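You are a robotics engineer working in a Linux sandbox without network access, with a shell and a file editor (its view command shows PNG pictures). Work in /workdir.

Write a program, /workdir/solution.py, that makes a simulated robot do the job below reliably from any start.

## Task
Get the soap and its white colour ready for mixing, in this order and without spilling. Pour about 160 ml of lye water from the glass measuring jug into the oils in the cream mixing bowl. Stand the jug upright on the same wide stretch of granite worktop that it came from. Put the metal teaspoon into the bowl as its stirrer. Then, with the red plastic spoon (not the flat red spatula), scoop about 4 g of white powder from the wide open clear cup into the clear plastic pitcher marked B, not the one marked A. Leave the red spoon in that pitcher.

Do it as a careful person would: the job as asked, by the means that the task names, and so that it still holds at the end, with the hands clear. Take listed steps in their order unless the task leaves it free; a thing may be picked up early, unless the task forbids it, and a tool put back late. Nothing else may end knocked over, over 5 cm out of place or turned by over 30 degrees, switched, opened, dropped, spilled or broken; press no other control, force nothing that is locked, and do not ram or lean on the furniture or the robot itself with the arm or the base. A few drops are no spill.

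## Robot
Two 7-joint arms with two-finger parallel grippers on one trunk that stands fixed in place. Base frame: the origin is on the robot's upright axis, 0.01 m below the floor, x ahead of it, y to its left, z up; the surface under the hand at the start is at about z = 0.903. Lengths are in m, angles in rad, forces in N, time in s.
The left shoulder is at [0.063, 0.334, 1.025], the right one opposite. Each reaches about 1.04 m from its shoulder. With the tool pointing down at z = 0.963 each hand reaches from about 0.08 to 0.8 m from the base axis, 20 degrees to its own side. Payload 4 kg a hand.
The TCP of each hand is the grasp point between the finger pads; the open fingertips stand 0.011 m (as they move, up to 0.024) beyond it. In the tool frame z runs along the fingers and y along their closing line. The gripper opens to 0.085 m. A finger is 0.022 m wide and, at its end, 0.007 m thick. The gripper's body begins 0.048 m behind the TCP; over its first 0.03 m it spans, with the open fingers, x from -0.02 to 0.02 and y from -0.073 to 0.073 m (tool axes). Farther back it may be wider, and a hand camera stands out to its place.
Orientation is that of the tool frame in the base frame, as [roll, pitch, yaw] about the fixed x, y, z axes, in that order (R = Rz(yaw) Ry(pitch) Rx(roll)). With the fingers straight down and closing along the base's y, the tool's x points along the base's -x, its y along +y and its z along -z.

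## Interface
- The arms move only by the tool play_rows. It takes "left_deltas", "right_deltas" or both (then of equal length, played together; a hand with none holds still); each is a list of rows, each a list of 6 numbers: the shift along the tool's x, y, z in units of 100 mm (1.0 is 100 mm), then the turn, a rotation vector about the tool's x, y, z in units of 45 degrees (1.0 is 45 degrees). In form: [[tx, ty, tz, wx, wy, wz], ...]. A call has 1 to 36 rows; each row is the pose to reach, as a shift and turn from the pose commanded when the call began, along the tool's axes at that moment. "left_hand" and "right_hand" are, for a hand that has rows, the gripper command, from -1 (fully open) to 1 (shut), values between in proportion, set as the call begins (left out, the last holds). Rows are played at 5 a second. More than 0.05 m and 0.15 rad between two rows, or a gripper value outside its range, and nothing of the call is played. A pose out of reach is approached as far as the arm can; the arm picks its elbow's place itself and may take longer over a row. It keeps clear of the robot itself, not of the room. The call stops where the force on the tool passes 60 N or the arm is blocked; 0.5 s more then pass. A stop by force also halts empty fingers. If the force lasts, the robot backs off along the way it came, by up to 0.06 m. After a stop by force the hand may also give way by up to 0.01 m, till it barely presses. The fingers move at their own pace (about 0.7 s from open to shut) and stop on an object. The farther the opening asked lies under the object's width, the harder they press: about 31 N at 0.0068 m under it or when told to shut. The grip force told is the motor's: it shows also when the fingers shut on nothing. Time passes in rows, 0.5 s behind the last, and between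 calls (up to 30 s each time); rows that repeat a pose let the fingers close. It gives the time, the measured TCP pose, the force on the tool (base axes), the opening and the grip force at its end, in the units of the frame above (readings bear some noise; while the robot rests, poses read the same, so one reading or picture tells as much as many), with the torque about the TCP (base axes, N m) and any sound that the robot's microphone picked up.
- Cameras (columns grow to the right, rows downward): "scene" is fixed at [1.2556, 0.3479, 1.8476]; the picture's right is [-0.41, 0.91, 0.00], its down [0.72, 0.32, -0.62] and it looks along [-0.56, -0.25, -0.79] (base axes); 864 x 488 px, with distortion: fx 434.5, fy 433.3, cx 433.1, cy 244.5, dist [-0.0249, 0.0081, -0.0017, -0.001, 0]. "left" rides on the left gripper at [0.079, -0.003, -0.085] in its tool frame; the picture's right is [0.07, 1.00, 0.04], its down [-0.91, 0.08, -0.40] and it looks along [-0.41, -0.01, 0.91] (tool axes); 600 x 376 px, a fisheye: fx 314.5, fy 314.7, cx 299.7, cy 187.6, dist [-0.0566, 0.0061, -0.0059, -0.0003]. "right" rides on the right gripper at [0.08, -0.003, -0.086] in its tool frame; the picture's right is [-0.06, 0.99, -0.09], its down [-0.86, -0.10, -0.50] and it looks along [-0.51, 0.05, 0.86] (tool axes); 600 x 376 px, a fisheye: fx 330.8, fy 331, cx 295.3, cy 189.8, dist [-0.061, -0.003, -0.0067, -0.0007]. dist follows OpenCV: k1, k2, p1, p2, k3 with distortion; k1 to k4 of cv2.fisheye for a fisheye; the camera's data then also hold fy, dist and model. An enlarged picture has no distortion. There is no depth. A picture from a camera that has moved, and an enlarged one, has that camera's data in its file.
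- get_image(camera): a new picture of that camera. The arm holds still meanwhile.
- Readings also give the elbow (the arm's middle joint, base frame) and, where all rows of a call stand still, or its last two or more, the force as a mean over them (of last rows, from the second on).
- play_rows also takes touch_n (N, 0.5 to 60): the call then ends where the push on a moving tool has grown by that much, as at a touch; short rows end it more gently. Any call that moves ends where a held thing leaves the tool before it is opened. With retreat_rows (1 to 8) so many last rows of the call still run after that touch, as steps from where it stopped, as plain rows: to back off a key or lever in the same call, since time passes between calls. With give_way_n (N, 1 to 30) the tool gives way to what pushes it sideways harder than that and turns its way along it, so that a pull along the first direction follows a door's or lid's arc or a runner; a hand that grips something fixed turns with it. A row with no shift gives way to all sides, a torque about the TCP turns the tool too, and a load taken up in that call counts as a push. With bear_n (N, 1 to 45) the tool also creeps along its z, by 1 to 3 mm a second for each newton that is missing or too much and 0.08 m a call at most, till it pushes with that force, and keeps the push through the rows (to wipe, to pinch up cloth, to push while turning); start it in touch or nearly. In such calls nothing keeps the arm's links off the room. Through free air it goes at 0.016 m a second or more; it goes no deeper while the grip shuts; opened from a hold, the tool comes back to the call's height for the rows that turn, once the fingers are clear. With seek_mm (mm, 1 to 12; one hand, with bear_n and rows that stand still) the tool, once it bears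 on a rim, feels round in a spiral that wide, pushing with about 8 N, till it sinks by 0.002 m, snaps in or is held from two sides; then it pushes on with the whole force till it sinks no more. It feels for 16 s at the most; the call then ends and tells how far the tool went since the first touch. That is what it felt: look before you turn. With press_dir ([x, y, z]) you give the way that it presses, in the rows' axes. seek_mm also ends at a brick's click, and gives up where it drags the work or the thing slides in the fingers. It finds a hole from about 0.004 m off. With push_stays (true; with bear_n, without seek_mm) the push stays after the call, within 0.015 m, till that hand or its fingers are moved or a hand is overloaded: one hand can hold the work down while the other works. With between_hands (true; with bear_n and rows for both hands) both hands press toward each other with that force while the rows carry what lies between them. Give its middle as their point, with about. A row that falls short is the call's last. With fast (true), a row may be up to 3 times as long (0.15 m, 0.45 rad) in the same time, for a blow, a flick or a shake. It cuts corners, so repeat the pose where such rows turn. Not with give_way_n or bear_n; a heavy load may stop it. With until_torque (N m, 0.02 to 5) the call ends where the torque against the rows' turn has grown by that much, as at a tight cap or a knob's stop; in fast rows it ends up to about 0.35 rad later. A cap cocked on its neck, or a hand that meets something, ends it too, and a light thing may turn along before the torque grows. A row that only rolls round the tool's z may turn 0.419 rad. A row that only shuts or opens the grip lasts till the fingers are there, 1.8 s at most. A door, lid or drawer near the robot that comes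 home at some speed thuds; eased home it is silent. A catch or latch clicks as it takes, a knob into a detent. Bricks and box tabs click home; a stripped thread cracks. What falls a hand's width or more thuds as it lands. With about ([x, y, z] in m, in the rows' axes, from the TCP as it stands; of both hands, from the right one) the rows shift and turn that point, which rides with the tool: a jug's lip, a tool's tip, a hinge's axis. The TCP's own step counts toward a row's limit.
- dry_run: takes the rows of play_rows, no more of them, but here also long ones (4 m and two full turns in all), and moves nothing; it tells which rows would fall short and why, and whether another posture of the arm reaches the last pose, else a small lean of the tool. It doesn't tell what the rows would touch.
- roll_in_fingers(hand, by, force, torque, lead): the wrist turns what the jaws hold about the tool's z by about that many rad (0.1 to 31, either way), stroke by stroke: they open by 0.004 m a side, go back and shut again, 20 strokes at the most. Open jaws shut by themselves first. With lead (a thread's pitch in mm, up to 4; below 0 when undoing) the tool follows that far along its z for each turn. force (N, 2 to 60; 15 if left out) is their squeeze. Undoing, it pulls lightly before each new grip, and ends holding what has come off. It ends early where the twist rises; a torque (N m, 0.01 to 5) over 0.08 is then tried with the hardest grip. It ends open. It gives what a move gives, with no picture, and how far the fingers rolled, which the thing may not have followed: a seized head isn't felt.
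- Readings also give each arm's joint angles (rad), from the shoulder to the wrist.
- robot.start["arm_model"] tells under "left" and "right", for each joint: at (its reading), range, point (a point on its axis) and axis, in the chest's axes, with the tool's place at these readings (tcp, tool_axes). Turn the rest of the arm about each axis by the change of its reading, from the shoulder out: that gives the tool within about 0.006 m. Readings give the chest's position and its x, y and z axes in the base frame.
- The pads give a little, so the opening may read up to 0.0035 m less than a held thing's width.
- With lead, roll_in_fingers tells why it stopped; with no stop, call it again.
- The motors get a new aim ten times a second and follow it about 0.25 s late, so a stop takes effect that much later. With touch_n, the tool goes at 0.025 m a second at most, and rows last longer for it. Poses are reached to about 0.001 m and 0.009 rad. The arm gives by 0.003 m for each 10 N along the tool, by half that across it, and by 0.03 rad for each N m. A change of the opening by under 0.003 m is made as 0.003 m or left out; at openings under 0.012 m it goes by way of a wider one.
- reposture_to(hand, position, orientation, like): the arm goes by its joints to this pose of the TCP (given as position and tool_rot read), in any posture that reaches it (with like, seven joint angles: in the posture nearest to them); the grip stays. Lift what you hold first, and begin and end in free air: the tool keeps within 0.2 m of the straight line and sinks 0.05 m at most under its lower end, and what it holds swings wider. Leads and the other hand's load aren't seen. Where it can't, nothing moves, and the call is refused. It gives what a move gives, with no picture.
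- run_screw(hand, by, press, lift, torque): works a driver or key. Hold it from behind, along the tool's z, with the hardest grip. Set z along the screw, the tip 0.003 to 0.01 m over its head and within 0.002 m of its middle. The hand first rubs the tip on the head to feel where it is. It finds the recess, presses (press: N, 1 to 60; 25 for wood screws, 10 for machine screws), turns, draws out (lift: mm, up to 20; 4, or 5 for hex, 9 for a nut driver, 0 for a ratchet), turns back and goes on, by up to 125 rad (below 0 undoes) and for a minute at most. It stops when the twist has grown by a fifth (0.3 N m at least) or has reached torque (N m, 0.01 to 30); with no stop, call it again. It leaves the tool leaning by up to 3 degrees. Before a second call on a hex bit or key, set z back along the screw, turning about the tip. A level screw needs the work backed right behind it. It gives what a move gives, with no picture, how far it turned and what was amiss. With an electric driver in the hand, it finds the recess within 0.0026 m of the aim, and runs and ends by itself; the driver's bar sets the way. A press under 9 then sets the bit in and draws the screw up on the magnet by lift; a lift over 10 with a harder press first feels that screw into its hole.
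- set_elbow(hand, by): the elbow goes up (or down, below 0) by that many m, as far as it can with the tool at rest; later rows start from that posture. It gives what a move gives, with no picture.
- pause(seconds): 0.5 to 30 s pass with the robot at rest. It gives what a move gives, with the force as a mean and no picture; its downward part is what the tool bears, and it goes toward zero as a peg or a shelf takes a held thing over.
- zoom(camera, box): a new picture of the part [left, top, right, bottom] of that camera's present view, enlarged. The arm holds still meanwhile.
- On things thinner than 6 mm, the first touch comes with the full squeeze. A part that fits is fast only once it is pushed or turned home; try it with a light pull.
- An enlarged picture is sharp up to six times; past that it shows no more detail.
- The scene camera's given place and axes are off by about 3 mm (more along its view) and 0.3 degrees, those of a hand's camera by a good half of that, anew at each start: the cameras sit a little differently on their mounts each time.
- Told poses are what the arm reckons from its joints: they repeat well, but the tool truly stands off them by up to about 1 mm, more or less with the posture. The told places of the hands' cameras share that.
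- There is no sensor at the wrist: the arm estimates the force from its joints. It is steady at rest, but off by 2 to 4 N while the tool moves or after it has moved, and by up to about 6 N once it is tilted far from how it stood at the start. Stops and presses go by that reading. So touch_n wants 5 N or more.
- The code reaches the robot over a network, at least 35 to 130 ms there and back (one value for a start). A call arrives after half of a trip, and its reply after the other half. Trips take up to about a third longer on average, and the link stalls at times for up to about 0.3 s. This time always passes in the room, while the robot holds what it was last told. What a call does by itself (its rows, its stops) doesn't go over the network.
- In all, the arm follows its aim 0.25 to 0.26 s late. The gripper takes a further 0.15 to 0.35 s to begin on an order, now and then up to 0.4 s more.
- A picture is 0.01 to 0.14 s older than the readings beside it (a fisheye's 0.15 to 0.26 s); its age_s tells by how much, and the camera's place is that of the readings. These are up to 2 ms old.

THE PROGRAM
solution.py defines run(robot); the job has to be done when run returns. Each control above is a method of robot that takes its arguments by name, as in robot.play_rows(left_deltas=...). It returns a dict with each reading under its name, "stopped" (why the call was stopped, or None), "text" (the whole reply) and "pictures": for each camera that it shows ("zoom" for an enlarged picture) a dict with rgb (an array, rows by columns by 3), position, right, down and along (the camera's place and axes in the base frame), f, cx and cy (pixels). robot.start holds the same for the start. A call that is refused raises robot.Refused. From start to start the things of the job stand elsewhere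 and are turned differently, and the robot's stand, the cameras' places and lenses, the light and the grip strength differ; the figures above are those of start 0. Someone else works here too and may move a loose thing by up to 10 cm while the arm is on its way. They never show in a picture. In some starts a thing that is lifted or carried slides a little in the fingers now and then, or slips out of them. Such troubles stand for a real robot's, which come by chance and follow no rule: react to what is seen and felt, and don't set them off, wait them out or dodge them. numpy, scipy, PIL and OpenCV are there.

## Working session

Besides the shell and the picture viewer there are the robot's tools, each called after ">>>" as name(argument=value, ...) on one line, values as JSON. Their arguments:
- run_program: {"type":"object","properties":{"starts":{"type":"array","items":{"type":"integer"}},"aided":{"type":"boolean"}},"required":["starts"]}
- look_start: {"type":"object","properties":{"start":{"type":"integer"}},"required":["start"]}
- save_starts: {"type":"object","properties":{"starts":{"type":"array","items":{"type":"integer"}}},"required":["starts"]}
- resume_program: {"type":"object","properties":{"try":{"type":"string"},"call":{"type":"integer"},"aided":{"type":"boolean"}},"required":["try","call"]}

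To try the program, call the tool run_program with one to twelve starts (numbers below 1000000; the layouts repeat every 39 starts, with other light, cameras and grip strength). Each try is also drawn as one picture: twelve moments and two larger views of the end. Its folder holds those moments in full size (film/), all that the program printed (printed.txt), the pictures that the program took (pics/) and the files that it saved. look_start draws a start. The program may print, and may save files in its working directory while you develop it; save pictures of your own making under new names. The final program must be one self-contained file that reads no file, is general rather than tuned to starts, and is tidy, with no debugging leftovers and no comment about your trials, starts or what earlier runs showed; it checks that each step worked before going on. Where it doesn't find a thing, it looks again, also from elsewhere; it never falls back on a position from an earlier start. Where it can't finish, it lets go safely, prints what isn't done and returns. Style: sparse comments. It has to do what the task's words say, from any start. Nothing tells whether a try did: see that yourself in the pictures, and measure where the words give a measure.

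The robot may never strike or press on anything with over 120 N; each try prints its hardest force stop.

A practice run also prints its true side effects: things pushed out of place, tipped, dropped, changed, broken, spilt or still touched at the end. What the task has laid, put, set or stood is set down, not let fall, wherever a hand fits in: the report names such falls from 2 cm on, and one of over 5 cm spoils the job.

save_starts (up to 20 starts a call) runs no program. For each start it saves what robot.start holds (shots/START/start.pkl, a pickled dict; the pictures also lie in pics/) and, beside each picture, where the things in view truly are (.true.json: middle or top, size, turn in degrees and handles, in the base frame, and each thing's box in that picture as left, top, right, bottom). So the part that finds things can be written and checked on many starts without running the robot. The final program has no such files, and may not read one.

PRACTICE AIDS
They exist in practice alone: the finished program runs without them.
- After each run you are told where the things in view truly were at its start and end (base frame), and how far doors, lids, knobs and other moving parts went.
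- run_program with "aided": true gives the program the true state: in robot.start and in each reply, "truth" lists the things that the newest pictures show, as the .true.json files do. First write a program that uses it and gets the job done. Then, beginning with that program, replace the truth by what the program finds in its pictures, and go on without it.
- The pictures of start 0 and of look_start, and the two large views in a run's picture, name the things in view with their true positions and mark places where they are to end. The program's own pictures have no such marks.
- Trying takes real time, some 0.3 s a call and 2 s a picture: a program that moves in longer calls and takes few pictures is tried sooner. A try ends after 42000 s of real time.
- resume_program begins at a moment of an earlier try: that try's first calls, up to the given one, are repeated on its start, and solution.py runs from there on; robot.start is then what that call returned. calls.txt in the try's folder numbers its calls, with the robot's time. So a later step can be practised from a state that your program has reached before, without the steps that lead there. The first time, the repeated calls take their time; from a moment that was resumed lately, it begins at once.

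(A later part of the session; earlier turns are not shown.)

View /workdir/runs/041_start65624/film.png

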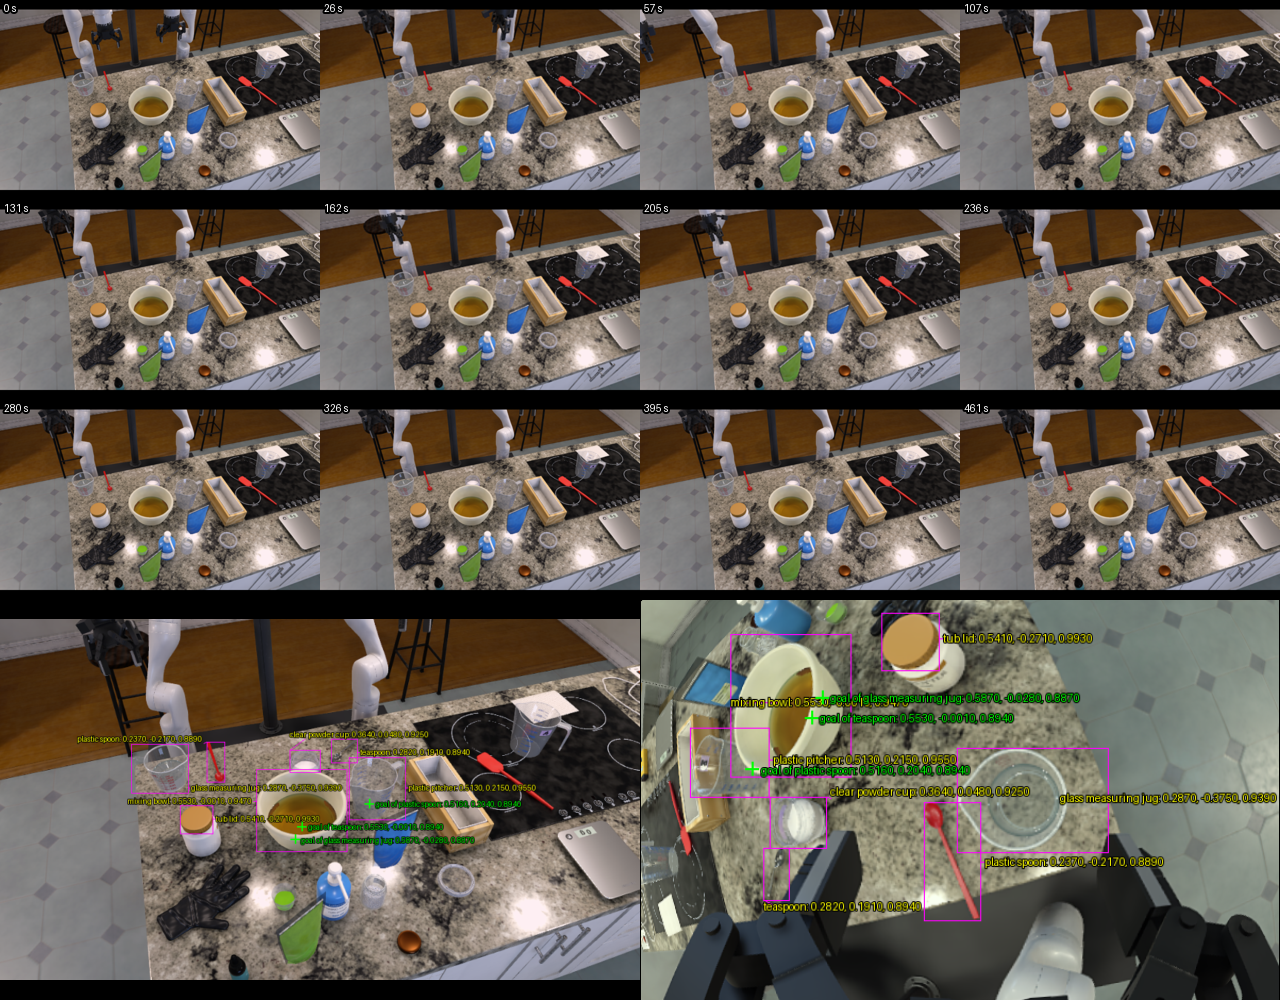

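```bash
cd /workdir && cat runs/041_start65624/out.txt | cut -c1-260 | tail -70; for d in runs/041_*; do echo $d $(ls $d); done; df -h . | tail -1; du -sh runs; free -g
```

```text
  #67 t61 search 13 views: pitcher B 0.5152 0.2044 0.8868 yaw -73.0 s 0.993 score 1.58 next [] (2.0s)
  #67 t61 search 13 views: glass jug 0.2934 -0.3496 0.8868 yaw 72.7 s 0.993 score 1.42 next [] (1.9s)
  #67 t61 search 13 views: powder cup 0.3630 0.0479 0.8868 yaw -0.0 s 0.993 score 0.48 next [] (2.4s)
  #67 t61 search 13 views: red spoon 0.2355 -0.2169 0.8868 yaw 7.9 s 0.993 score 0.74 next [] (2.8s)
  #67 t61 search 13 views: teaspoon 0.2808 0.1919 0.8868 yaw -49.3 s 0.993 score 0.29 next ['0.15', '0.14'] (4.0s)
  #79 t101 search 4 views: teaspoon 0.2818 0.1921 0.8868 yaw -49.0 s 0.993 score 0.34 next ['0.14'] (0.4s)
  #79 t101 survey top 0.8868 (25.2s)
  #95 t127 search 4 views: glass jug 0.2927 -0.3494 0.8868 yaw 73.5 s 0.993 score 1.41 next [] (0.2s)
  #95 t127 lye_in 276 (0.0s)
  #109 t143 search 4 views: mixing bowl 0.5515 -0.0013 0.8868 yaw -0.0 s 0.993 score 0.52 next [] (0.2s)
Trouble: there is no way to pour from the jug.
  #124 t169 search 4 views: glass jug 0.2930 -0.3491 0.8868 yaw 73.5 s 0.993 score 1.33 next [] (0.2s)
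  #124 t169 lye_in 280 (0.0s)
  #138 t186 search 4 views: mixing bowl 0.5513 -0.0008 0.8868 yaw -0.0 s 0.993 score 0.49 next [] (0.3s)
Trouble: there is no way to pour from the jug.
  #153 t212 search 4 views: glass jug 0.2932 -0.3489 0.8868 yaw 73.6 s 0.993 score 1.32 next [] (0.2s)
  #153 t212 lye_in 280 (0.0s)
  #167 t228 search 4 views: mixing bowl 0.5515 -0.0007 0.8868 yaw -0.0 s 0.993 score 0.51 next [] (0.2s)
Trouble: there is no way to pour from the jug.
  #182 t255 search 4 views: glass jug 0.2930 -0.3492 0.8868 yaw 72.4 s 0.993 score 1.31 next [] (0.2s)
  #182 t255 lye_in 278 (0.0s)
  #196 t271 search 4 views: mixing bowl 0.5515 -0.0013 0.8868 yaw -0.0 s 0.993 score 0.49 next [] (0.2s)
Trouble: there is no way to pour from the jug.
  #211 t298 search 4 views: glass jug 0.2930 -0.3492 0.8868 yaw 72.6 s 0.993 score 1.33 next [] (0.2s)
  #211 t298 lye_in 280 (0.0s)
  #226 t318 search 4 views: mixing bowl 0.5514 -0.0010 0.8868 yaw -0.0 s 0.993 score 0.51 next [] (0.2s)
Trouble: there is no way to pour from the jug.
  #241 t344 search 4 views: glass jug 0.2932 -0.3488 0.8868 yaw 73.5 s 0.993 score 1.29 next [] (0.2s)
  #241 t344 lye_in 281 (0.0s)
  #255 t361 search 4 views: mixing bowl 0.5514 -0.0008 0.8868 yaw -0.0 s 0.993 score 0.50 next [] (0.3s)
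Trouble: there is no way to pour from the jug.
  #270 t388 search 4 views: glass jug 0.2930 -0.3492 0.8868 yaw 72.9 s 0.993 score 1.36 next [] (0.2s)
  #270 t388 lye_in 280 (0.0s)
  #285 t408 search 4 views: mixing bowl 0.5516 -0.0010 0.8868 yaw -0.0 s 0.993 score 0.49 next [] (0.2s)
Trouble: there is no way to pour from the jug.
  #300 t434 search 4 views: glass jug 0.2932 -0.3490 0.8868 yaw 73.5 s 0.993 score 1.34 next [] (0.2s)
  #300 t434 lye_in 280 (0.0s)
  #315 t456 search 4 views: mixing bowl 0.5513 -0.0012 0.8868 yaw -0.0 s 0.993 score 0.48 next [] (0.3s)
Trouble: there is no way to pour from the jug.
Not done: pour 160 ml of lye water into the bowl and stand the jug back.
Not done: put the teaspoon into the bowl.
Not done: scoop 4 g of white powder into pitcher B and leave the red spoon in it.
runs/041_start62062 events.pkl heights77.npy log.pkl out.txt pics printed.txt solution.py times.txt
runs/041_start62610 events.pkl heights76.npy log.pkl out.txt pics printed.txt solution.py times.txt
runs/041_start63158 events.pkl heights75.npy log.pkl out.txt pics printed.txt solution.py times.txt
runs/041_start63980 events.pkl heights77.npy log.pkl out.txt pics printed.txt solution.py times.txt
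runs/041_start64254 events.pkl heights78.npy log.pkl out.txt pics printed.txt solution.py times.txt
runs/041_start64528 events.pkl heights76.npy log.pkl out.txt pics printed.txt solution.py times.txt
runs/041_start65076 events.pkl heights79.npy log.pkl out.txt pics printed.txt solution.py times.txt
runs/041_start65350 events.pkl heights74.npy log.pkl out.txt pics printed.txt solution.py times.txt
runs/041_start65624 calls.txt events.pkl film film.png heights79.npy log.pkl out.txt pics printed.txt solution.py times.txt
runs/041_start65898 events.pkl heights71.npy log.pkl out.txt pics printed.txt solution.py times.txt
runs/041_start66172 events.pkl heights75.npy log.pkl out.txt pics printed.txt solution.py times.txt
runs/041_start66446 events.pkl heights77.npy log.pkl out.txt pics printed.txt solution.py times.txt
/dev/vda        252G  6.6G   75G   9% /
4.9G	runs
               total        used        free      shared  buff/cache   available
Mem:               3           0           3           0           0           3
Swap:              0           0           0
```

```bash
cd /workdir && for d in runs/041_*; do echo "== $d"; ls -la --time-style=full-iso $d/out.txt $d/times.txt| awk '{print $7,$9}' | tr '\n' ' '; echo; tail -4 $d/out.txt | cut -c1-200; tail -2 $d/times.txt | cut -c1-200; cat $d/printed.txt | tail -3 | cut -c1-300; done
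```

```text
== runs/041_start62062
19:43:17.880068420 runs/041_start62062/out.txt 19:43:47.168069655 runs/041_start62062/times.txt 
  #194 t255 choose take the teaspoon: merit 0.75 share 1.0 right (2.1s)
   [stopped] 206 play_rows stopped in row 14 (right hand): the force on the tool changed by as much as was asked; the commanded pose now lies on the row's line, as far along as 
  #210 t287 take right opening 0.0073 z 0.0272 (0.0s)
  #211 t291 choose put the teaspoon into the bowl: merit 1.10 share 1.0 right (0.1s)
218 get_image real 1.8 sim None
219 zoom real 1.8 sim None
== runs/041_start62610
19:36:02.108050040 runs/041_start62610/out.txt 19:40:27.404061229 runs/041_start62610/times.txt 
  #187 t247 choose take the teaspoon: merit 1.00 share 1.0 right (2.6s)
   [stopped] 198 play_rows stopped in row 13 (right hand): the force on the tool changed by as much as was asked; the commanded pose now lies on the row's line, as far along as 
  #202 t272 take right opening 0.0068 z 0.0277 (0.0s)
  #203 t275 choose put the teaspoon into the bowl: merit 1.15 share 1.0 right (0.2s)
210 zoom real 1.7 sim None
211 play_rows real 246.3 sim 284.9
== runs/041_start63158
19:41:31.436063930 runs/041_start63158/out.txt 19:42:00.352065150 runs/041_start63158/times.txt 
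  #187 t287 choose take the teaspoon: merit 0.12 share 1.0 left (1.3s)
   [stopped] 199 play_rows stopped in row 11 (left hand): the force on the tool changed by as much as was asked; the commanded pose now lies on the row's line, as far along as t
  #203 t312 take left opening 0.0068 z 0.0264 (0.0s)
  #204 t315 choose put the teaspoon into the bowl: merit 0.64 share 1.0 left (0.1s)
210 get_image real 1.8 sim None
211 zoom real 1.7 sim None
== runs/041_start63980
19:43:38.912069307 runs/041_start63980/out.txt 19:44:02.548070304 runs/041_start63980/times.txt 
  #189 t263 choose take the teaspoon: merit 0.70 share 1.0 left (1.9s)
   [stopped] 199 play_rows stopped in row 13 (left hand): the force on the tool changed by as much as was asked; the commanded pose now lies on the row's line, as far along as t
  #203 t286 take left opening 0.0072 z 0.0263 (0.0s)
  #204 t289 choose put the teaspoon into the bowl: merit 1.12 share 1.0 left (0.1s)
210 get_image real 2.0 sim None
211 zoom real 2.0 sim None
== runs/041_start64254
19:40:25.612061154 runs/041_start64254/out.txt 19:40:49.476838443 runs/041_start64254/times.txt 
  #188 t279 choose take the teaspoon: merit 0.85 share 1.0 right (2.3s)
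   [stopped] 200 play_rows stopped in row 15 (right hand): the force on the tool changed by as much as was asked; the commanded pose now lies on the row's line, as far along as 
  #204 t307 take right opening 0.0073 z 0.0277 (0.0s)
  #205 t309 choose put the teaspoon into the bowl: merit 1.11 share 1.0 right (0.1s)
212 get_image real 1.9 sim None
213 zoom real 1.9 sim None
== runs/041_start64528
19:44:39.036071843 runs/041_start64528/out.txt 19:45:18.852998076 runs/041_start64528/times.txt 
   [stopped] 141 play_rows stopped in row 20 (right hand): the force on the tool changed by as much as was asked; the commanded pose now lies on the row's line, as far along as 
  #159 t249 search 4 views: glass jug 0.3301 -0.3452 0.9120 yaw -117.3 s 1.019 score 1.51 next [] (0.2s)
  #159 t249 lye_in 134 (0.0s)
Poured about 168 ml.
169 zoom real 2.2 sim None
170 reposture_to real 6.2 sim 267.9
== runs/041_start65076
19:39:28.780058757 runs/041_start65076/out.txt 19:44:57.584072625 runs/041_start65076/times.txt 
  #189 t281 choose take the teaspoon: merit 0.35 share 1.0 left (2.1s)
   [stopped] 201 play_rows stopped in row 12 (left hand): the force on the tool changed by as much as was asked; the commanded pose now lies on the row's line, as far along as t
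  #205 t311 take left opening 0.0068 z 0.0274 (0.0s)
  #206 t313 choose put the teaspoon into the bowl: merit 1.01 share 1.0 left (0.1s)
215 zoom real 1.5 sim None
216 play_rows real 298.5 sim 328.6
== runs/041_start65350
19:38:40.764056731 runs/041_start65350/out.txt 19:43:59.432787260 runs/041_start65350/times.txt 
  #183 t237 choose take the teaspoon: merit 0.36 share 1.0 left (1.2s)
   [stopped] 194 play_rows stopped in row 12 (left hand): the force on the tool changed by as much as was asked; the commanded pose now lies on the row's line, as far along as t
  #198 t263 take left opening 0.0073 z 0.0282 (0.0s)
  #199 t266 choose put the teaspoon into the bowl: merit 0.92 share 1.0 left (0.1s)
206 zoom real 1.8 sim None
207 play_rows real 294.2 sim 279.2
== runs/041_start65624
19:06:21.067974918 runs/041_start65624/out.txt 19:06:17.549570347 runs/041_start65624/times.txt 
Trouble: there is no way to pour from the jug.
Not done: pour 160 ml of lye water into the bowl and stand the jug back.
Not done: put the teaspoon into the bowl.
Not done: scoop 4 g of white powder into pitcher B and leave the red spoon in it.
316 reposture_to real 2.6 sim 458.7
317 reposture_to real 2.5 sim 460.7
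real 863 s | Not done: scoop 4 g of white powder into pitcher B and leave the red spoon in it.
== runs/041_start65898
19:42:04.021629702 runs/041_start65898/out.txt 19:42:20.348065993 runs/041_start65898/times.txt 
   [stopped] 190 play_rows stopped in row 14 (right hand): the force on the tool changed by as much as was asked; the commanded pose now lies on the row's line, as far along as 
  #194 t289 take right opening 0.0067 z 0.0273 (0.0s)
  #195 t292 choose put the teaspoon into the bowl: merit 1.09 share 1.0 right (0.2s)
   [refused] 196 reposture_to it found no way there; nothing moved [ 0.54  0.59 -0.    0.82  0.2   1.53 -0.79]
201 get_image real 1.7 sim None
202 zoom real 1.8 sim None
== runs/041_start66172
19:39:40.428059248 runs/041_start66172/out.txt 19:45:18.496647481 runs/041_start66172/times.txt 
  #190 t261 choose take the teaspoon: merit 0.33 share 1.0 left (1.9s)
   [stopped] 201 play_rows stopped in row 13 (left hand): the force on the tool changed by as much as was asked; the commanded pose now lies on the row's line, as far along as t
  #205 t288 take left opening 0.0072 z 0.0274 (0.0s)
  #206 t291 choose put the teaspoon into the bowl: merit 0.67 share 1.0 left (0.1s)
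214 zoom real 1.7 sim None
215 play_rows real 309.4 sim 305.8
== runs/041_start66446
19:10:49.611986245 runs/041_start66446/out.txt 19:39:06.744057827 runs/041_start66446/times.txt 
  #117 t157 take right opening 0.0056 z 0.0871 (0.0s)
  #119 t160 in_hand glass jug score 0.57 d [-1.5  2.5 -1.7] mm w [ 0.6  0.4 -1.1] deg (0.1s)
  #127 t167 in_hand glass jug score 0.29 d [-6.9 -1.3 -0.2] mm w [-0.2  2.8  1.6] deg (0.2s)
  #129 t171 in_hand glass jug score 0.27 d [-9.7 -1.8  1.2] mm w [0.2 3.8 0.9] deg (0.2s)
130 play_rows real 1136.9 sim 175.6
131 pause real 560.3 sim 178.1
```

```bash
cd /workdir && sed -n 1,330p src/12_job.py
```

```text
# ---------------------------------------------------------------- the steps

class Step:
    """A part of the job. After trouble its attempt can be made again, and goes on from where it got to."""

    spoons = ()
    SEEN = 110

    def __init__(self, sight):
        self.sight, self.link, self.world, self.things = sight, sight.link, sight.world, sight.things
        self.reached = False

    @property
    def holder(self):
        return next((arm for arm in self.link.arms if arm.thing), None)

    def regard(self, arm, shape, views, beyond=0.0):
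        """Corrects the arm's grasp where the thing is seen to have slid in the fingers; tells whether it has."""
        held = arm.held
        seen = shape.in_hand(views, held, arm.pose)
        slid = seen.score > 0.5 * shape.least and np.linalg.norm(seen.hull() - held.hull(), axis=1).max() > beyond
        if slid:
            arm.grasp = inverse(seen.pose) @ arm.pose
        return slid

    def put_down(self):
        """Lowers the held thing onto its old place or, failing that, the nearest bare granite."""
        arm, thing, plans = self.holder, self.holder.thing, []
        filled = thing.shape is JUG
        spots = [spot for spot in self.world.spots if np.linalg.norm(spot - self.things[BOWL].foot) > 0.12]
        spots.sort(key=lambda spot: np.linalg.norm(spot - thing.foot))
        for spot, swing in itertools.product([thing.foot] + spots[::len(spots) // 40 + 1], range(0, 360, 45)):
            place = placed(spot, yaw_of(thing.pose) + rad(swing))
            weight = np.exp(-np.dot(distance(thing.pose, place), (100, 5)))
            for pitch in (0,) if filled else (0, 22):
                tool = place @ turn(rad(pitch) * Y, thing.shape.reach * X) @ arm.grasp
                route = [shift(z * Z) @ tool for z in ((arm.pose - tool)[2, 3] if filled else 0.1, 0.025)]
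                plans.append(Plan(arm=arm, place=place, tool=tool, route=[arm.pose] * filled + route,
                                  weight=weight * np.exp(-pitch)))
        plan = choose(self.world, f"put the {thing.shape.name} down",
                      lambda: ranked(plans, steps=10, here=filled, skip=(thing.shape,), trust=4))
        if filled:
            arm.move(plan.route[1:2], step=0.02, ease=True)
            arm.carry([shift(0.04 * Z) @ plan.place], step=0.005, touch_n=12)
            self.check_seat(arm)
            plan.tool = plan.place @ arm.grasp
        else:
            begin(plan)
        arm.move([shift(0.025 * Z) @ plan.tool], step=0.01, swing=0.05)
        arm.follow([shift(-0.012 * Z) @ plan.tool], step=0.0015, touch_n=7)
        thing.pose = plan.place
        self.things[thing.shape] = thing
        arm.release(0.036 if filled else 0.018, 0.07)

    def check_seat(self, arm):
        self.regard(arm, JUG, [self.link.view(arm.side)], beyond=0.005)

    def picks(self, spoon, spots, pitches, arms):
        """Plans to take a lying spoon by its handle, at spots (x, height). The first spot and pitch are liked best."""
        plans = []
        for (x, z), pitch, side, roll in itertools.product(spots, pitches, (1, -1), (0, 8, -8, 15, -15)):
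            lift, slant = 0.001 + 0.011 * abs(np.cos(rad(pitch))), 0.016 * abs(rad(roll))
            if lift + slant < z - 0.0022:
                grasp = pinch((x, 0, lift), rad(pitch), side) @ shift(-0.024 * Z)
                tool = shift(slant * Z) @ spoon.pose @ turn(rad(roll) * X) @ grasp
                weight = 0.96 ** abs(pitch - pitches[0]) * 0.9 ** abs(roll) * (1 - 10 * abs(x - spots[0][0]))
                route = [shift(height * Z) @ tool for height in (0.08, 0.01)]
                for arm in arms:
                    plans.append(Plan(arm=arm, grasp=grasp, tool=tool, slant=slant, weight=weight, route=route))
        return ranked(plans, steps=3, opening=0.018, trust=4)

    def pick(self, plan, spoon):
        """Feels for the worktop and shuts the fingers just over it: once to centre the spoon, then to hold it."""
        arm = plan.arm
        arm.grip(0.018)
        begin(plan)
        arm.move([shift(0.03 * Z) @ plan.tool], step=0.015)
        self.sight.confirm(spoon.shape)
        arm.move([shift(0.008 * Z) @ plan.tool], step=0.005, touch_n=12)
        arm.follow([shift(-0.007 * Z) @ plan.tool], step=0.001, touch_n=5)
        arm.move([shift((0.001 - 0.4 * plan.slant) * Z) @ arm.pose])
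        arm.grip(0)
        arm.grip(0.014)
        arm.take(spoon, plan.grasp)
        arm.move(plan.route[:1], step=0.012, ease=True)
        arm.check_hold()

    @staticmethod
    def lean(arm, grasp, poses, **more):
        """A plan to take a spoon through the poses; on its way to the last one it is to touch a vessel's bottom."""
        route = [pose @ grasp for pose in poses[:-1]]
        return Plan(arm=arm, poses=poses, route=route + [route[-1] @ shift(-0.08 * Z)], load=np.zeros((0, 4)), **more)

    def lean_in(self, plan, vessel):
        """Lowers the held spoon into a vessel till its tip touches the bottom, and lets go."""
        arm = plan.arm
        begin(plan)
        self.reached = True
        views = self.sight.confirm(vessel)
        if arm.thing.shape is SPOON:
            self.regard(arm, HELD_SPOON, views, beyond=0.003)
        arm.carry(plan.poses[:-1], step=0.012, swing=0.06, ease=True)
        arm.follow([plan.poses[-1] @ arm.grasp], step=0.001, touch_n=4)
        arm.check_hold()
        arm.release(0.018, 0.08)


class Lye(Step):
    goal = "pour 160 ml of lye water into the bowl and stand the jug back"
    spoons = (TEASPOON, SPOON)
    AMOUNT = 160

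    def __init__(self, sight):
        super().__init__(sight)
        self.at_first, self.last_tilt = None, None

    @staticmethod
    def tilt_for(jug, kept):
        """The tilt in degrees at which the jug keeps so many millilitres."""
        return np.interp(kept / jug.scale ** 3, [0, 38, 59, 82, 110, 142, 177, 215, 300, 430],
                         [84, 68.5, 65.5, 62.5, 59.5, 56.5, 53.5, 50.5, 44.5, 35])

    def tipped(self, spot, yaw, tilt):
        """The jug's pose when it is tilted by so many degrees to pour onto a spot of the bowl's bottom."""
        scale = self.things[BOWL].scale
        height = np.interp(tilt, [0, 25, 45, 60, 80], [0.245, 0.225, 0.195, 0.17, 0.15]) * scale
        lip = placed(spot - 0.02 * heading(yaw) + height * Z, yaw, rad(tilt))
        return lip @ shift(np.array([-0.064, 0, -0.103]) * scale)

    def ways(self, arm, jug):
        """Ways for the jug to the bowl. For a bowl far off it goes more tilted, and pours on the near side."""
        bowl = self.things[BOWL].foot
        for swing, (lift, tilt, nearer, weight) in itertools.product(
                rad(np.arange(-270, 271, 15)), [(0.14, 18, 0, 1), (0.14, 30, 0.035, 0.4), (0.29, 18, 0, 0.2)]):
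            yaw, raised = yaw_of(jug.pose) + swing, shift(lift * Z) @ jug.pose
            spot = bowl + nearer * unit((arm.chain.shoulder - bowl) * (1, 1, 0))
            over = self.tipped(spot, yaw, tilt)
            stride = (over - raised)[:3, 3] * (1, 1, lift < 0.2)
            middle = [placed(raised[:3, 3] + share * stride, yaw - (1 - share) * swing, rad(tilt) * min(1, 1.5 * share))
                      for share in (0.25, 0.5, 0.75)]
            yield Plan(arm=arm, spot=spot, yaw=yaw, tilt=tilt, way=[raised, *middle, over],
                       weight=weight * (1 - 0.07 * abs(swing)))

    def plans(self, jug, tilt):
        ways = [way for arm in self.link.arms if np.linalg.norm(arm.chain.shoulder - jug.foot) < 0.7
                for way in self.ways(arm, jug)]
        plans = []
        for wall, side, lean in itertools.product((1, -1), (-1, 1), (0, -15, 15, -30)):
            # The fingers pinch the middle of a flat of the wall, a little behind its side.
            spot = np.array([0, wall * 0.0536, 0.085]) * jug.scale
            grasp = turn(wall * rad(10.5) * Z) @ turn(-wall * rad(8) * X, spot) @ pinch(spot, rad(90 + lean), side)
            for plan in map(copy.copy, ways):
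                poses = [jug.pose, *plan.way] + [self.tipped(plan.spot, plan.yaw, angle) for angle in (40, tilt + 5)]
                plan.route = [jug.pose @ grasp @ shift(-0.07 * Z)] + [pose @ grasp for pose in poses]
                plan.grasp, plan.load, plan.weight = grasp, jug.load(grasp), plan.weight * 0.985 ** abs(lean)
                plans.append(plan)
        return ranked(plans, opening=0.036, skip=(JUG,), trust=4)

    def attempt(self):
        if self.holder:
            self.put_down()
        for _ in range(4):
            jug, views = self.sight.locate(JUG)
            kept = lye_in(jug, views)
            self.at_first = self.at_first or kept
            if self.at_first - kept > 0.92 * self.AMOUNT:
                print(f"Poured about {self.at_first - kept:.0f} ml.")
                return
            tilt = self.tilt_for(jug, self.at_first - self.AMOUNT)
            if self.last_tilt:
                tilt += np.clip(self.last_tilt - self.tilt_for(jug, kept), 0, 5)
            self.sight.locate(BOWL)
            self.sight.rest()
            self.pour(choose(self.world, "pour from the jug", lambda: self.plans(jug, tilt)), jug, tilt)
        raise Trouble("too little lye water came out")

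    def pour(self, plan, jug, tilt):
        arm = plan.arm
        arm.grip(0.036)
        begin(plan)
        arm.move([plan.route[1] @ shift(-0.045 * Z)])
        self.sight.confirm(JUG)
        arm.move([plan.route[1]], step=0.005, touch_n=10)
        arm.take(jug, plan.grasp)
        try:
            arm.carry(plan.way[:1], step=0.012, ease=True)
            self.check_seat(arm)
            arm.carry(plan.way, step=0.02, swing=0.1, ease=True)
            self.sight.confirm(BOWL)
            self.check_seat(arm)
            if arm.grasp[2, 3] > 0.105:
                raise Trouble("the jug has slid too far in the fingers")
            self.tip(plan, (plan.tilt, 31, 38), 0.05)
            self.check_seat(arm)
            self.tip(plan, np.linspace(40, tilt, 4), 0.025)
            self.link.call("pause", seconds=2.0)
            self.last_tilt = tilt
            self.tip(plan, (45, 31, plan.tilt), 0.1)
            self.link.call("pause", seconds=1.0)
            self.check_seat(arm)
        finally:
            arm.check_hold()
            if arm.thing:
                arm.retrace(plan.way)
        self.put_down()

    def tip(self, plan, tilts, swing):
        plan.arm.carry([self.tipped(plan.spot, plan.yaw, tilt) for tilt in tilts], step=0.02, swing=swing, ease=True)


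class Stirrer(Step):
    goal = "put the teaspoon into the bowl"
    spoons = (TEASPOON, SPOON)
    SPOTS = [(-0.009, 0.008), (-0.003, 0.01)]
    DESCENT = [(0.02, 0.16), (0.02, 0.03), (0, 0.011), (0, -0.002)]

    def puts(self, arm, grasp):
        """Plans to set the teaspoon's tip on the bowl's bottom, as flat as it goes with the fingers kept dry."""
        bowl, plans = self.things[BOWL], []
        for yaw, ahead in itertools.product(rad(np.arange(0, 360, 15)), (0.035, 0.015, -0.005)):
            tips = [bowl.foot + (ahead + x) * heading(yaw) + z * Z for x, z in self.DESCENT]
            poses = [placed(tip, yaw, rad(40)) @ shift((-0.068, 0, -0.0095)) for tip in tips]
            plans.append(self.lean(arm, grasp, poses, weight=1 + 5 * ahead))
        return ranked(plans, steps=12, opening=0.018, trust=4)

    def fetches(self, spoon):
        picks = self.picks(spoon, self.SPOTS, (66, 58, 76, 86, 100), self.link.arms)[:24]
        for pick in picks:
            pick.merit *= max((put.merit for put in self.puts(pick.arm, pick.grasp)), default=0)
        return by_merit(picks)

    def attempt(self):
        bowl, views = self.sight.locate(BOWL)
        if not self.holder:
            if self.reached and area_in(bowl, views, metallic) > self.SEEN:
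                return
            spoon, _ = self.sight.locate(TEASPOON)
            self.sight.rest()
            self.pick(choose(self.world, "take the teaspoon", lambda: self.fetches(spoon)), spoon)
        arm = self.holder
        self.sight.rest(arm.other)
        plan = choose(self.world, "put the teaspoon into the bowl", lambda: self.puts(arm, arm.grasp))
        self.lean_in(plan, BOWL)
        if area_in(*self.sight.locate(BOWL), metallic) <= self.SEEN:
            raise Lost("the teaspoon is not in the bowl")


class Colour(Step):
    goal = "scoop 4 g of white powder into pitcher B and leave the red spoon in it"
    spoons = (SPOON,)
    AMOUNT = 4.0
    SHOWN = (20, 105, 20)
    SPOTS = [(0.005, 0.0078), (0.035, 0.009), (-0.025, 0.0066)]

    def __init__(self, sight):
        super().__init__(sight)
        self.grams, self.deeper, self.fetch = 0.0, 0.0, None

    def at(self, vessel, yaw, ahead, z, pitch, roll=0):
        """The spoon's pose with its tip so many mm ahead of a vessel's axis and over the worktop."""
        vessel = self.things[vessel]
        tip = placed(vessel.foot + (ahead * heading(yaw) + z * Z) * vessel.scale / 1000, yaw, rad(pitch), rad(roll))
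        return tip @ inverse(placed(np.array([0.0962, 0, 0.012]) * vessel.scale, pitch=rad(-2.5)))

    def end_grasp(self, side):
        """The tool in line with the spoon, with the pads on the flats of the handle's end."""
        return pinch((0.0085 - 0.0965 * self.things[CUP].scale, 0, 0.002), rad(-2.5), 1) @ turn(side * rad(90) * Z)

    def stroke(self, yaw, depth):
        """The spoon's way through the powder, from skimming it (depth 0) to sweeping the cup's bottom (1)."""
        skim = np.array([(0, 45, 62), (15, 16, 62), (22, 18, 56), (26, 26, 50)])
        sweep = np.array([(-10, 45, 68), (-5, 7, 68), (16, 9, 56), (26, 17, 50)])
        keys = [(0, 105, 45), *(skim + depth * (sweep - skim)), (27, 40, 39), (27, 62, 25), self.SHOWN]
        return [self.at(CUP, yaw, *key) for key in keys]

    def crossing(self, yaw, swing, height):
        """The spoon's way from over the cup to over the pitcher."""
        first, last = self.at(CUP, yaw, 20, height, 25), self.at(PITCHER, yaw + swing, 15, height, 25)
        cup, pitcher = self.things[CUP].foot, self.things[PITCHER].foot
        middle = [shift(share * (pitcher - cup)) @ turn(share * swing * Z, cup) @ first for share in (0.25, 0.5, 0.75)]
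        return [first, *middle, last, self.at(PITCHER, yaw + swing, 15, 165, 30)]

    def emptying(self, yaw, roll):
        return [self.at(PITCHER, yaw, 20, 110, 38, angle) for angle in (0, roll / 2, roll)]

    def rounds(self, arm, spoon, grasp):
        """Plans for a scoop, the way to the pitcher and the turn that empties the spoon there."""
        def rated(plans, steps):
            for plan in plans:
                plan.arm, plan.grasp, plan.load = arm, grasp, spoon.load(grasp)
                plan.route = [pose @ grasp for pose in plan.poses]
            return ranked(plans, steps=steps, opening=0.004, skip=(CUP,), trust=4)

        yaws = rad(np.arange(0, 360, 12))
        scoops = rated([Plan(yaw=yaw, poses=self.stroke(yaw, 1)) for yaw in yaws], 8)
        turns = rated([Plan(yaw=yaw, roll=roll, poses=self.emptying(yaw, roll))
                       for yaw in yaws for roll in (120, -120)], 6)
        plans = []
        for scoop, over, height in itertools.product(scoops[:12], turns[:20], (190, 310)):
            swing = wrap(over.yaw - scoop.yaw)
            way = self.crossing(scoop.yaw, swing, height)
            plans.append(Plan(yaw=scoop.yaw, roll=over.roll, way=way, turn=over.poses,
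                              weight=(1 - 0.1 * abs(swing)) * 190 / height,
                              poses=scoop.poses[-1:] + scoop.poses + way + over.poses))
        return rated(plans, 36)

    def fetches(self, spoon):
        """Plans to take the spoon so that its end stays free for the other hand, which then has to scoop."""
        plans, hand = [], hand_balls(0.03)
        for giver, side in itertools.product(self.link.arms, (1, -1)):
            taker = apply(self.end_grasp(side), hand[:, :3])
            picks = [pick for pick in self.picks(spoon, self.SPOTS, (90, 80, 100, 68, 112), [giver])
                     if gaps(apply(pick.grasp, hand[:, :3]), hand[:, 3], taker, hand[:, 3]) > 0.015]
            plans += [Plan(pick=pick, side=side, merit=pick.merit * plan.merit) for pick in picks[:1]
                      for plan in self.rounds(giver.other, spoon, self.end_grasp(side))[:1]]
        return by_merit(plans)

    def hand_over(self, giver):
        """Passes the spoon to the other hand, which takes it by its end."""
        taker, grasp = giver.other, self.end_grasp(self.fetch.side)
        options = itertools.product((0.33, 0.43), (0.02, 0.14), (0.2, 0.32), rad([60, 80, 100]), rad([15, 35]))
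        places = [placed(np.array([x, y, self.world.top + z]) * giver.mirror, yaw * giver.mirror[1], pitch)
                  for x, y, z, yaw, pitch in options]

        def slides(arm, tool, depths, **more):
            return Plan(arm=arm, route=[tool @ shift(z * Z) for z in depths], **more)

        def offers():
```

```bash
cd /workdir && cat src/10_arm.py
```

```text
# ---------------------------------------------------------------- arms

class Chain:
    """Kinematics of one arm; every method takes a batch of postures or poses."""

    def __init__(self, model, chest):
        self.low, self.high = np.array(model["range"]).T
        back, points, axes = chest, [], []
        for point, axis, angle in zip(model["point"], model["axis"], model["at"]):
            points.append(apply(back, point))
            axes.append(back[:3, :3] @ unit(axis))
            back = back @ turn(-angle * unit(axis), np.array(point))
        self.points, self.axes = np.array(points), np.array(axes)
        tool_axes = Rotation.from_matrix(np.array(model["tool_axes"]).T).as_matrix()
        self.tool = back @ frame(tool_axes, model["tcp"])
        self.shoulder = self.points[1]
        self.skews = np.array([np.cross(np.eye(3), axis) for axis in self.axes])

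    def forward(self, q):
        """Tool poses, joint points and joint axes."""
        pose = np.tile(np.eye(4), (len(q), 1, 1))
        points, axes = np.empty((2, len(q), 7, 3))
        sin, cos = np.sin(q)[..., None, None], np.cos(q)[..., None, None]
        step = pose.copy()
        for j, (point, axis, skew) in enumerate(zip(self.points, self.axes, self.skews)):
            points[:, j] = pose[:, :3, :3] @ point + pose[:, :3, 3]
            axes[:, j] = pose[:, :3, :3] @ axis
            step[:, :3, :3] = np.eye(3) + sin[:, j] * skew + (1 - cos[:, j]) * (skew @ skew)
            step[:, :3, 3] = point - step[:, :3, :3] @ point
            pose = pose @ step
        return pose @ self.tool, points, axes

    def solve(self, q, goals, rounds=3):
        """The postures nearest to q that reach the goals, and by how much they miss."""
        for i in range(rounds + 1):
            poses, points, axes = self.forward(q)
            twist = Rotation.from_matrix(goals[:, :3, :3] @ poses[:, :3, :3].transpose(0, 2, 1)).as_rotvec()
            error = np.hstack([goals[:, :3, 3] - poses[:, :3, 3], 0.3 * twist])
            if i == rounds:
                return q, np.linalg.norm(error, axis=1)
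            jac = np.concatenate([np.cross(axes, poses[:, None, :3, 3] - points), 0.3 * axes], axis=2)
            step = jac @ np.linalg.solve(jac.transpose(0, 2, 1) @ jac + 2e-4 * np.eye(6), error[..., None])
            q = q + np.clip(step[..., 0], -0.4, 0.4)

    def postures(self, goals, swivel, flip):
        """Postures for the goals with the elbow swung out of the upright plane by swivel."""
        upper, fore = np.diff(self.points[[1, 3, 5], 2])
        reach = goals[:, :3, 3] - goals[:, :3, 2] * (self.tool[2, 3] - self.points[5, 2]) - self.shoulder
        length = np.clip(np.linalg.norm(reach, axis=1), upper - fore + 1e-3, upper + fore - 1e-4)
        along = unit(reach)
        up = unit(Z - along * along[:, 2:])
        up = up * np.cos(swivel)[:, None] + np.cross(along, up) * np.sin(swivel)[:, None]
        lift = np.arccos((upper ** 2 + length ** 2 - fore ** 2) / (2 * upper * length))[:, None]
        bend = np.arccos((length ** 2 - upper ** 2 - fore ** 2) / (2 * upper * fore))
        link, hinge = along * np.cos(lift) + up * np.sin(lift), np.cross(up, along)
        base = np.stack([np.cross(hinge, link), hinge, link], axis=2)

        def angles(m, sign):
            return np.stack([np.arctan2(sign * m[:, 1, 2], sign * m[:, 0, 2]),
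                             sign * np.arccos(np.clip(m[:, 2, 2], -1, 1)),
                             np.arctan2(sign * m[:, 2, 1], -sign * m[:, 2, 0])], axis=1)

        elbow = base @ Rotation.from_rotvec(bend[:, None] * Y).as_matrix()
        wrist = elbow.transpose(0, 2, 1) @ goals[:, :3, :3] @ self.tool[:3, :3].T
        q = np.column_stack([angles(base, np.where(base[:, 2, 0] > 0, -1, 1)), bend, angles(wrist, flip)])
        return self.solve(q * np.sign(self.axes.sum(axis=1)), goals)

    def slack(self, q):
        """How far the postures keep from joint ends and from the stretched arm."""
        room = np.minimum(q - self.low, self.high - q)
        room[..., 3] = np.minimum(room[..., 3], q[..., 3] - 0.25)
        return room.min(axis=-1)


def hand_balls(opening):
    """Balls (x, y, z, radius in the tool frame) that cover the wrist, the gripper and its camera."""
    balls = [(0, 0, z, 0.047) for z in (-0.31, -0.25, -0.19, -0.135)]
    balls += [(0, 0, -0.088, 0.04), (0.08, 0, -0.097, 0.032), (-0.05, 0, -0.1, 0.03)]
    for side in (-1, 1):
        balls += [(0.056, side * 0.025, -0.17, 0.03), (0, side * 0.045, -0.068, 0.026),
                  (0, side * (opening / 2 + 0.015), -0.028, 0.02), (0, side * (opening / 2 + 0.003), 0.007, 0.014)]
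    return np.array(balls)


def gaps(centres, radii, others, other_radii):
    """Smallest gap between two sets of balls, for each of a batch."""
    squares = ((centres ** 2).sum(-1)[..., None] + (others ** 2).sum(-1)[..., None, :]
               - 2 * centres @ np.swapaxes(others, -1, -2))
    return (np.sqrt(np.maximum(squares, 0)) - radii[:, None] - other_radii).min(axis=(-1, -2))


class Arm:
    """One arm with its gripper and camera."""

    def __init__(self, link, side):
        self.link, self.side, self.world = link, side, link.world
        start = link.state
        chest = frame(np.array(start["chest axes"]).T, start["chest position"])
        self.chain = Chain(start["arm_model"][side], chest)
        self.camera = inverse(self.pose) @ Picture(start["pictures"][side]).pose
        self.mirror = np.array([1, np.sign(self.chain.shoulder[1]), 1])
        self.other = self.thing = self.grasp = None
        self.random = np.random.default_rng(0)
        mast = [(0, 0, z, 0.04) for z in np.arange(0.9, 1.75, 0.05)]
        feet = [(*self.chain.shoulder * [1, y, 1] - z * Z, 0.06) for y in (-1, 1) for z in (0, 0.06, 0.12)]
        self.trunk = np.array(mast + feet)

    @property
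    def pose(self):
        roll, pitch, yaw = self.link.state[self.side + "_tool_rot"]
        return placed(self.link.state[self.side + "_position"], yaw, pitch, roll)

    @property
    def joints(self):
        return np.array(self.link.state[self.side + "_joint angles"])

    @property
    def opening(self):
        return self.link.state[self.side + "_opening"]

    @property
    def load(self):
        return self.thing.load(self.grasp) if self.thing else np.zeros((0, 4))

    @property
    def held(self):
        return Thing(self.thing.shape, self.pose @ inverse(self.grasp), self.thing.scale, self.thing.score)

    def rows(self, poses):
        here = self.pose
        steps = [difference(here, pose) for pose in poses]
        return {self.side + "_deltas": [np.r_[d * 10, w / rad(45)].tolist() for d, w in steps]}

    def follow(self, poses, step=0.03, swing=0.11, ease=False, **options):
        """Moves through the poses; gives the reason if it was stopped."""
        path = resample([self.pose] + list(poses), step, swing, ease=ease)
        for part in np.array_split(np.arange(len(path)), -(-len(path) // 36)):
            stopped = self.link.call("play_rows", **self.rows([path[i] for i in part]), **options)["stopped"]
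            if stopped:
                return stopped
            if np.any(np.array(distance(self.pose, path[part[-1]])) > [0.012, 0.08]):
                raise Trouble(f"the {self.side} arm fell short")
        return None

    def move(self, poses, **options):
        stopped = self.follow(poses, **options)
        if stopped:
            raise Trouble(f"the {self.side} arm was stopped: {stopped}")

    def carry(self, poses, **options):
        """Moves the held thing through the poses."""
        self.move([pose @ self.grasp for pose in poses], **options)
        self.check_hold()

    def retrace(self, way):
        """Carries the held thing back to the beginning of a way, from wherever it is on it."""
        reached = np.argmin([np.dot(distance(self.held.pose, pose), (1, 0.2)) for pose in way])
        self.carry(way[reached::-1], step=0.025, swing=0.1, ease=True)

    def check_hold(self):
        if self.thing and not 0.0015 < self.opening < 0.02:
            name, self.thing = self.thing.shape.name, None
            raise Trouble(f"the {name} is not in the {self.side} hand")

    def take(self, thing, grasp):
        self.grip(0)
        self.thing, self.grasp = thing, grasp
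        self.check_hold()

    def release(self, opening, back):
        self.grip(opening)
        self.thing = None
        self.move([self.pose @ shift(-back * Z)], step=0.012)

    def grip(self, opening):
        command = float(np.clip(1 - 2 * opening / 0.085, -1, 1))
        self.link.call("play_rows", **{self.side + "_deltas": [[0.0] * 6] * 6, self.side + "_hand": command})

    def assume(self, q, pose=None):
        """Goes to a nearby posture by the joints or, where the robot refuses that, by rows."""
        line = self.chain.forward(np.linspace(self.joints, q, 8))[0]
        pose = line[-1] if pose is None else pose
        orientation = Rotation.from_matrix(pose[:3, :3]).as_euler("xyz")
        try:
            return self.link.call("reposture_to", hand=self.side, position=pose[:3, 3].tolist(),
                                  orientation=orientation.tolist(), like=q.tolist())["stopped"]
        except Trouble:
            return self.follow([*line[1:-1], pose])

    def balls(self, q, opening=None, load=None):
        """Centres and radii of balls that cover the arm: five on the upper arm, four on the forearm, then the rest."""
        poses, points, _ = self.chain.forward(q)
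        hand = np.concatenate([np.broadcast_to(part, (len(q), *part.shape[-2:])) for part in
                               (hand_balls(opening or self.opening), self.load if load is None else load)], axis=1)
        upper, fore = np.linspace(0.2, 1, 5)[:, None], np.linspace(0.2, 0.8, 4)[:, None]
        centres = np.concatenate([points[:, 1:2] * (1 - upper) + points[:, 3:4] * upper,
                                  points[:, 3:4] * (1 - fore) + points[:, 5:6] * fore,
                                  hand[..., :3] @ poses[:, :3, :3].transpose(0, 2, 1) + poses[:, None, :3, 3]], axis=1)
        return centres, np.r_[[0.058] * 5, [0.052] * 4, hand[0, :, 3]]

    def room(self, q, opening=None, load=None, skip=(), trust=1, alone=False):
        """Clearance of the postures from the things around and from the robot itself."""
        centres, radii = self.balls(q, opening, load)
        room = self.world.clearance(centres[:, 3:], radii[3:], skip, trust).min(axis=1)
        own = np.minimum(gaps(centres[:, 3:], radii[3:], self.trunk[:, :3], self.trunk[:, 3]),
                         gaps(centres[:, 11:], radii[11:], centres[:, :4], radii[:4]))
        if not alone:
            own = np.minimum(own, gaps(centres, radii, *self.other.balls(self.other.joints[None])) - 0.01)
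        return np.minimum(room, own - 0.01)

    def rate(self, routes, loads, steps=24, here=False, **body):
        """For each chain of tool poses: its merit (below 0 if it can't be done) and the posture to begin it in."""
        paths = np.array([[route[0], *resample(route, count=steps)] if len(route) > 1 else route for route in routes])
        if here:
            index, swivel = np.arange(len(paths)), np.zeros(len(paths))
            first = np.tile(self.joints, (len(paths), 1))
        else:
            index, swivel, flip = np.reshape(np.meshgrid(range(len(paths)), [-0.6, 0, 0.6], [1, -1]), (3, -1))
            index = index.astype(int)
            first = self.chain.postures(paths[index, 0], swivel, flip)[0]
        q, live = first.copy(), np.arange(len(first))
        slack, room = np.full(len(q), 0.4), np.full(len(q), 0.04)
        for goals in paths.transpose(1, 0, 2, 3):
            if len(live):
                q[live], miss = self.chain.solve(q[live], goals[index[live]])
                slack[live] = np.minimum(slack[live], np.where(miss < 0.003, self.chain.slack(q[live]), -1))
                live = live[slack[live] > 0.03]
            if len(live):
                room[live] = np.minimum(room[live], self.room(q[live], load=loads[index[live]], **body))
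                live = live[room[live] > 0]
        score = np.sqrt(slack[live] / 0.4) * np.sqrt(room[live] / 0.04) * (1 - 0.25 * np.abs(swivel[live]))
        score *= 1 - 0.015 * np.abs(first[live] - self.joints).sum(axis=1)
        merit, postures = np.full(len(paths), -1.0), np.zeros((len(paths), 7))
        for k in np.argsort(score):
            merit[index[live[k]]], postures[index[live[k]]] = score[k], first[live[k]]
        return merit, postures

    def withdraw(self):
        """Backs out of a tight place, step by step the way that gains the most room."""
        if self.opening < 0.0015 or (self.opening < 0.012 and not self.thing):
            self.thing = None
            self.grip(0.028)
        for _ in range(6):
            if self.room(self.joints[None])[0] > 0.02:
                return
            back = -self.pose[:3, 2]
            poses = np.array([shift(0.03 * unit(way)) @ self.pose for way in (back, back + Z, Z)])
            q, miss = self.chain.solve(np.tile(self.joints, (3, 1)), poses)
            room = np.where((miss < 0.002) & (self.chain.slack(q) > 0.02), self.room(q), -1)
            if room.max() == -1:
                return
            self.follow([poses[np.argmax(room)]], step=0.015)

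    def way_to(self, goal):
        """Postures that lead to the goal through free space (two random trees that grow together)."""
        start = self.joints
        ends = np.minimum(self.room(np.array([start, goal])) - 0.004, 0.03)

        def free_until(a, b):
            line = np.linspace(a, b, int(np.abs(b - a).max() / 0.04) + 2)
            need = np.minimum(ends[0] + 0.1 * np.abs(line - start).max(axis=1),
                              ends[1] + 0.1 * np.abs(line - goal).max(axis=1))
            blocked = np.flatnonzero(self.room(line) < np.minimum(need, 0.03))
            return (line[max(blocked[0] - 2, 0)], False) if len(blocked) else (b, True)

        def grow(tree, target):
            branch = min(tree, key=lambda path: np.abs(path[-1] - target).sum())
            reached, done = free_until(branch[-1], target)
            tree.append(branch + [reached])
            return done

        trees = [[start]], [[goal]]
        for i in range(600):
            if i:
                middle = start + (goal - start) * self.random.choice([0, 0.5, 1])
                target = middle + self.random.normal(0, min(0.3 + 0.01 * i, 1.0), 7)
                grow(trees[i % 2], np.clip(target, self.chain.low + 0.25, self.chain.high - 0.1))
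            if grow(trees[1 - i % 2], trees[i % 2][-1][-1]):
                path = trees[0][-1] + trees[1][-1][-2::-1]
                way, k = [start], 0
                while k < len(path) - 1:
                    k = next(j for j in range(len(path) - 1, k, -1) if j == k + 1 or free_until(path[k], path[j])[1])
                    way.append(path[k])
                return way
        raise Trouble(f"the {self.side} arm finds no free way")

    def travel(self, goal, pose=None):
        """Takes the arm to a posture, in short legs so that it keeps to the planned way."""
        way = self.way_to(goal)
        legs = [q for a, b in zip(way, way[1:])
                for q in np.linspace(a, b, int(np.max(np.abs(b - a) / [0.8, 0.8, 0.8, 0.8, 1, 1, 2])) + 2)[1:]]
        for q in legs:
            stopped = self.assume(q, pose if q is legs[-1] else None)
            if stopped:
                raise Trouble(f"the {self.side} arm did not get through: {stopped}")
        self.check_hold()


def by_merit(plans):
    return sorted((plan for plan in plans if plan.merit > 0), key=lambda plan: -plan.merit)


def ranked(plans, **options):
    """The plans that can be done, best first, each with its merit and its first posture."""
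    for arm in {plan.arm for plan in plans}:
        own = [plan for plan in plans if plan.arm is arm]
        loads = np.array([getattr(plan, "load", arm.load) for plan in own])
        for plan, merit, posture in zip(own, *arm.rate([plan.route for plan in own], loads, **options)):
            plan.merit, plan.posture = merit * getattr(plan, "weight", 1), posture
    return by_merit(plans)


def choose(world, aim, planner):
    """The planner's best plan. Heights are overrated where little was seen, so they are cut if nothing else helps."""
    for share in (1.0, 0.8, 0.6):
        world.measure(share)
        plans = planner()
        if plans:
            return plans[0]
    raise Trouble(f"there is no way to {aim}")


def begin(plan):
    plan.arm.travel(plan.posture, plan.route[0])


class Link:
    """The robot, with its newest readings."""

    def __init__(self, robot):
        self.robot = robot
        self.state = dict(robot.start)
        self.mounts = {camera: np.zeros(6) for camera in ("left", "right", "scene")}
        self.world = World()
        self.left, self.right = self.arms = Arm(self, "left"), Arm(self, "right")
        self.left.other, self.right.other = self.right, self.left

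    def call(self, name, **arguments):
        try:
            reply = getattr(self.robot, name)(**arguments)
        except self.robot.Refused as refusal:
            raise Trouble(f"{name} was refused: {refusal}")
        self.state.update(reply)
        return reply

    def view(self, camera, data=None):
        view = View(camera, data or self.call("get_image", camera=camera)["pictures"][camera], self.mounts)
        for arm in self.arms:
            centres, radii = arm.balls(arm.joints[None], load=np.zeros((0, 4)))
            view.hide(centres[0], radii)
        return view

    def zoom(self, view, box):
        box = [int(edge) for edge in np.clip(box, 0, np.tile(view.whole.size, 2))]
        if min(box[2] - box[0], box[3] - box[1]) > 20:
            view.add(Picture(self.call("zoom", camera=view.camera, box=box)["pictures"]["zoom"]))
```

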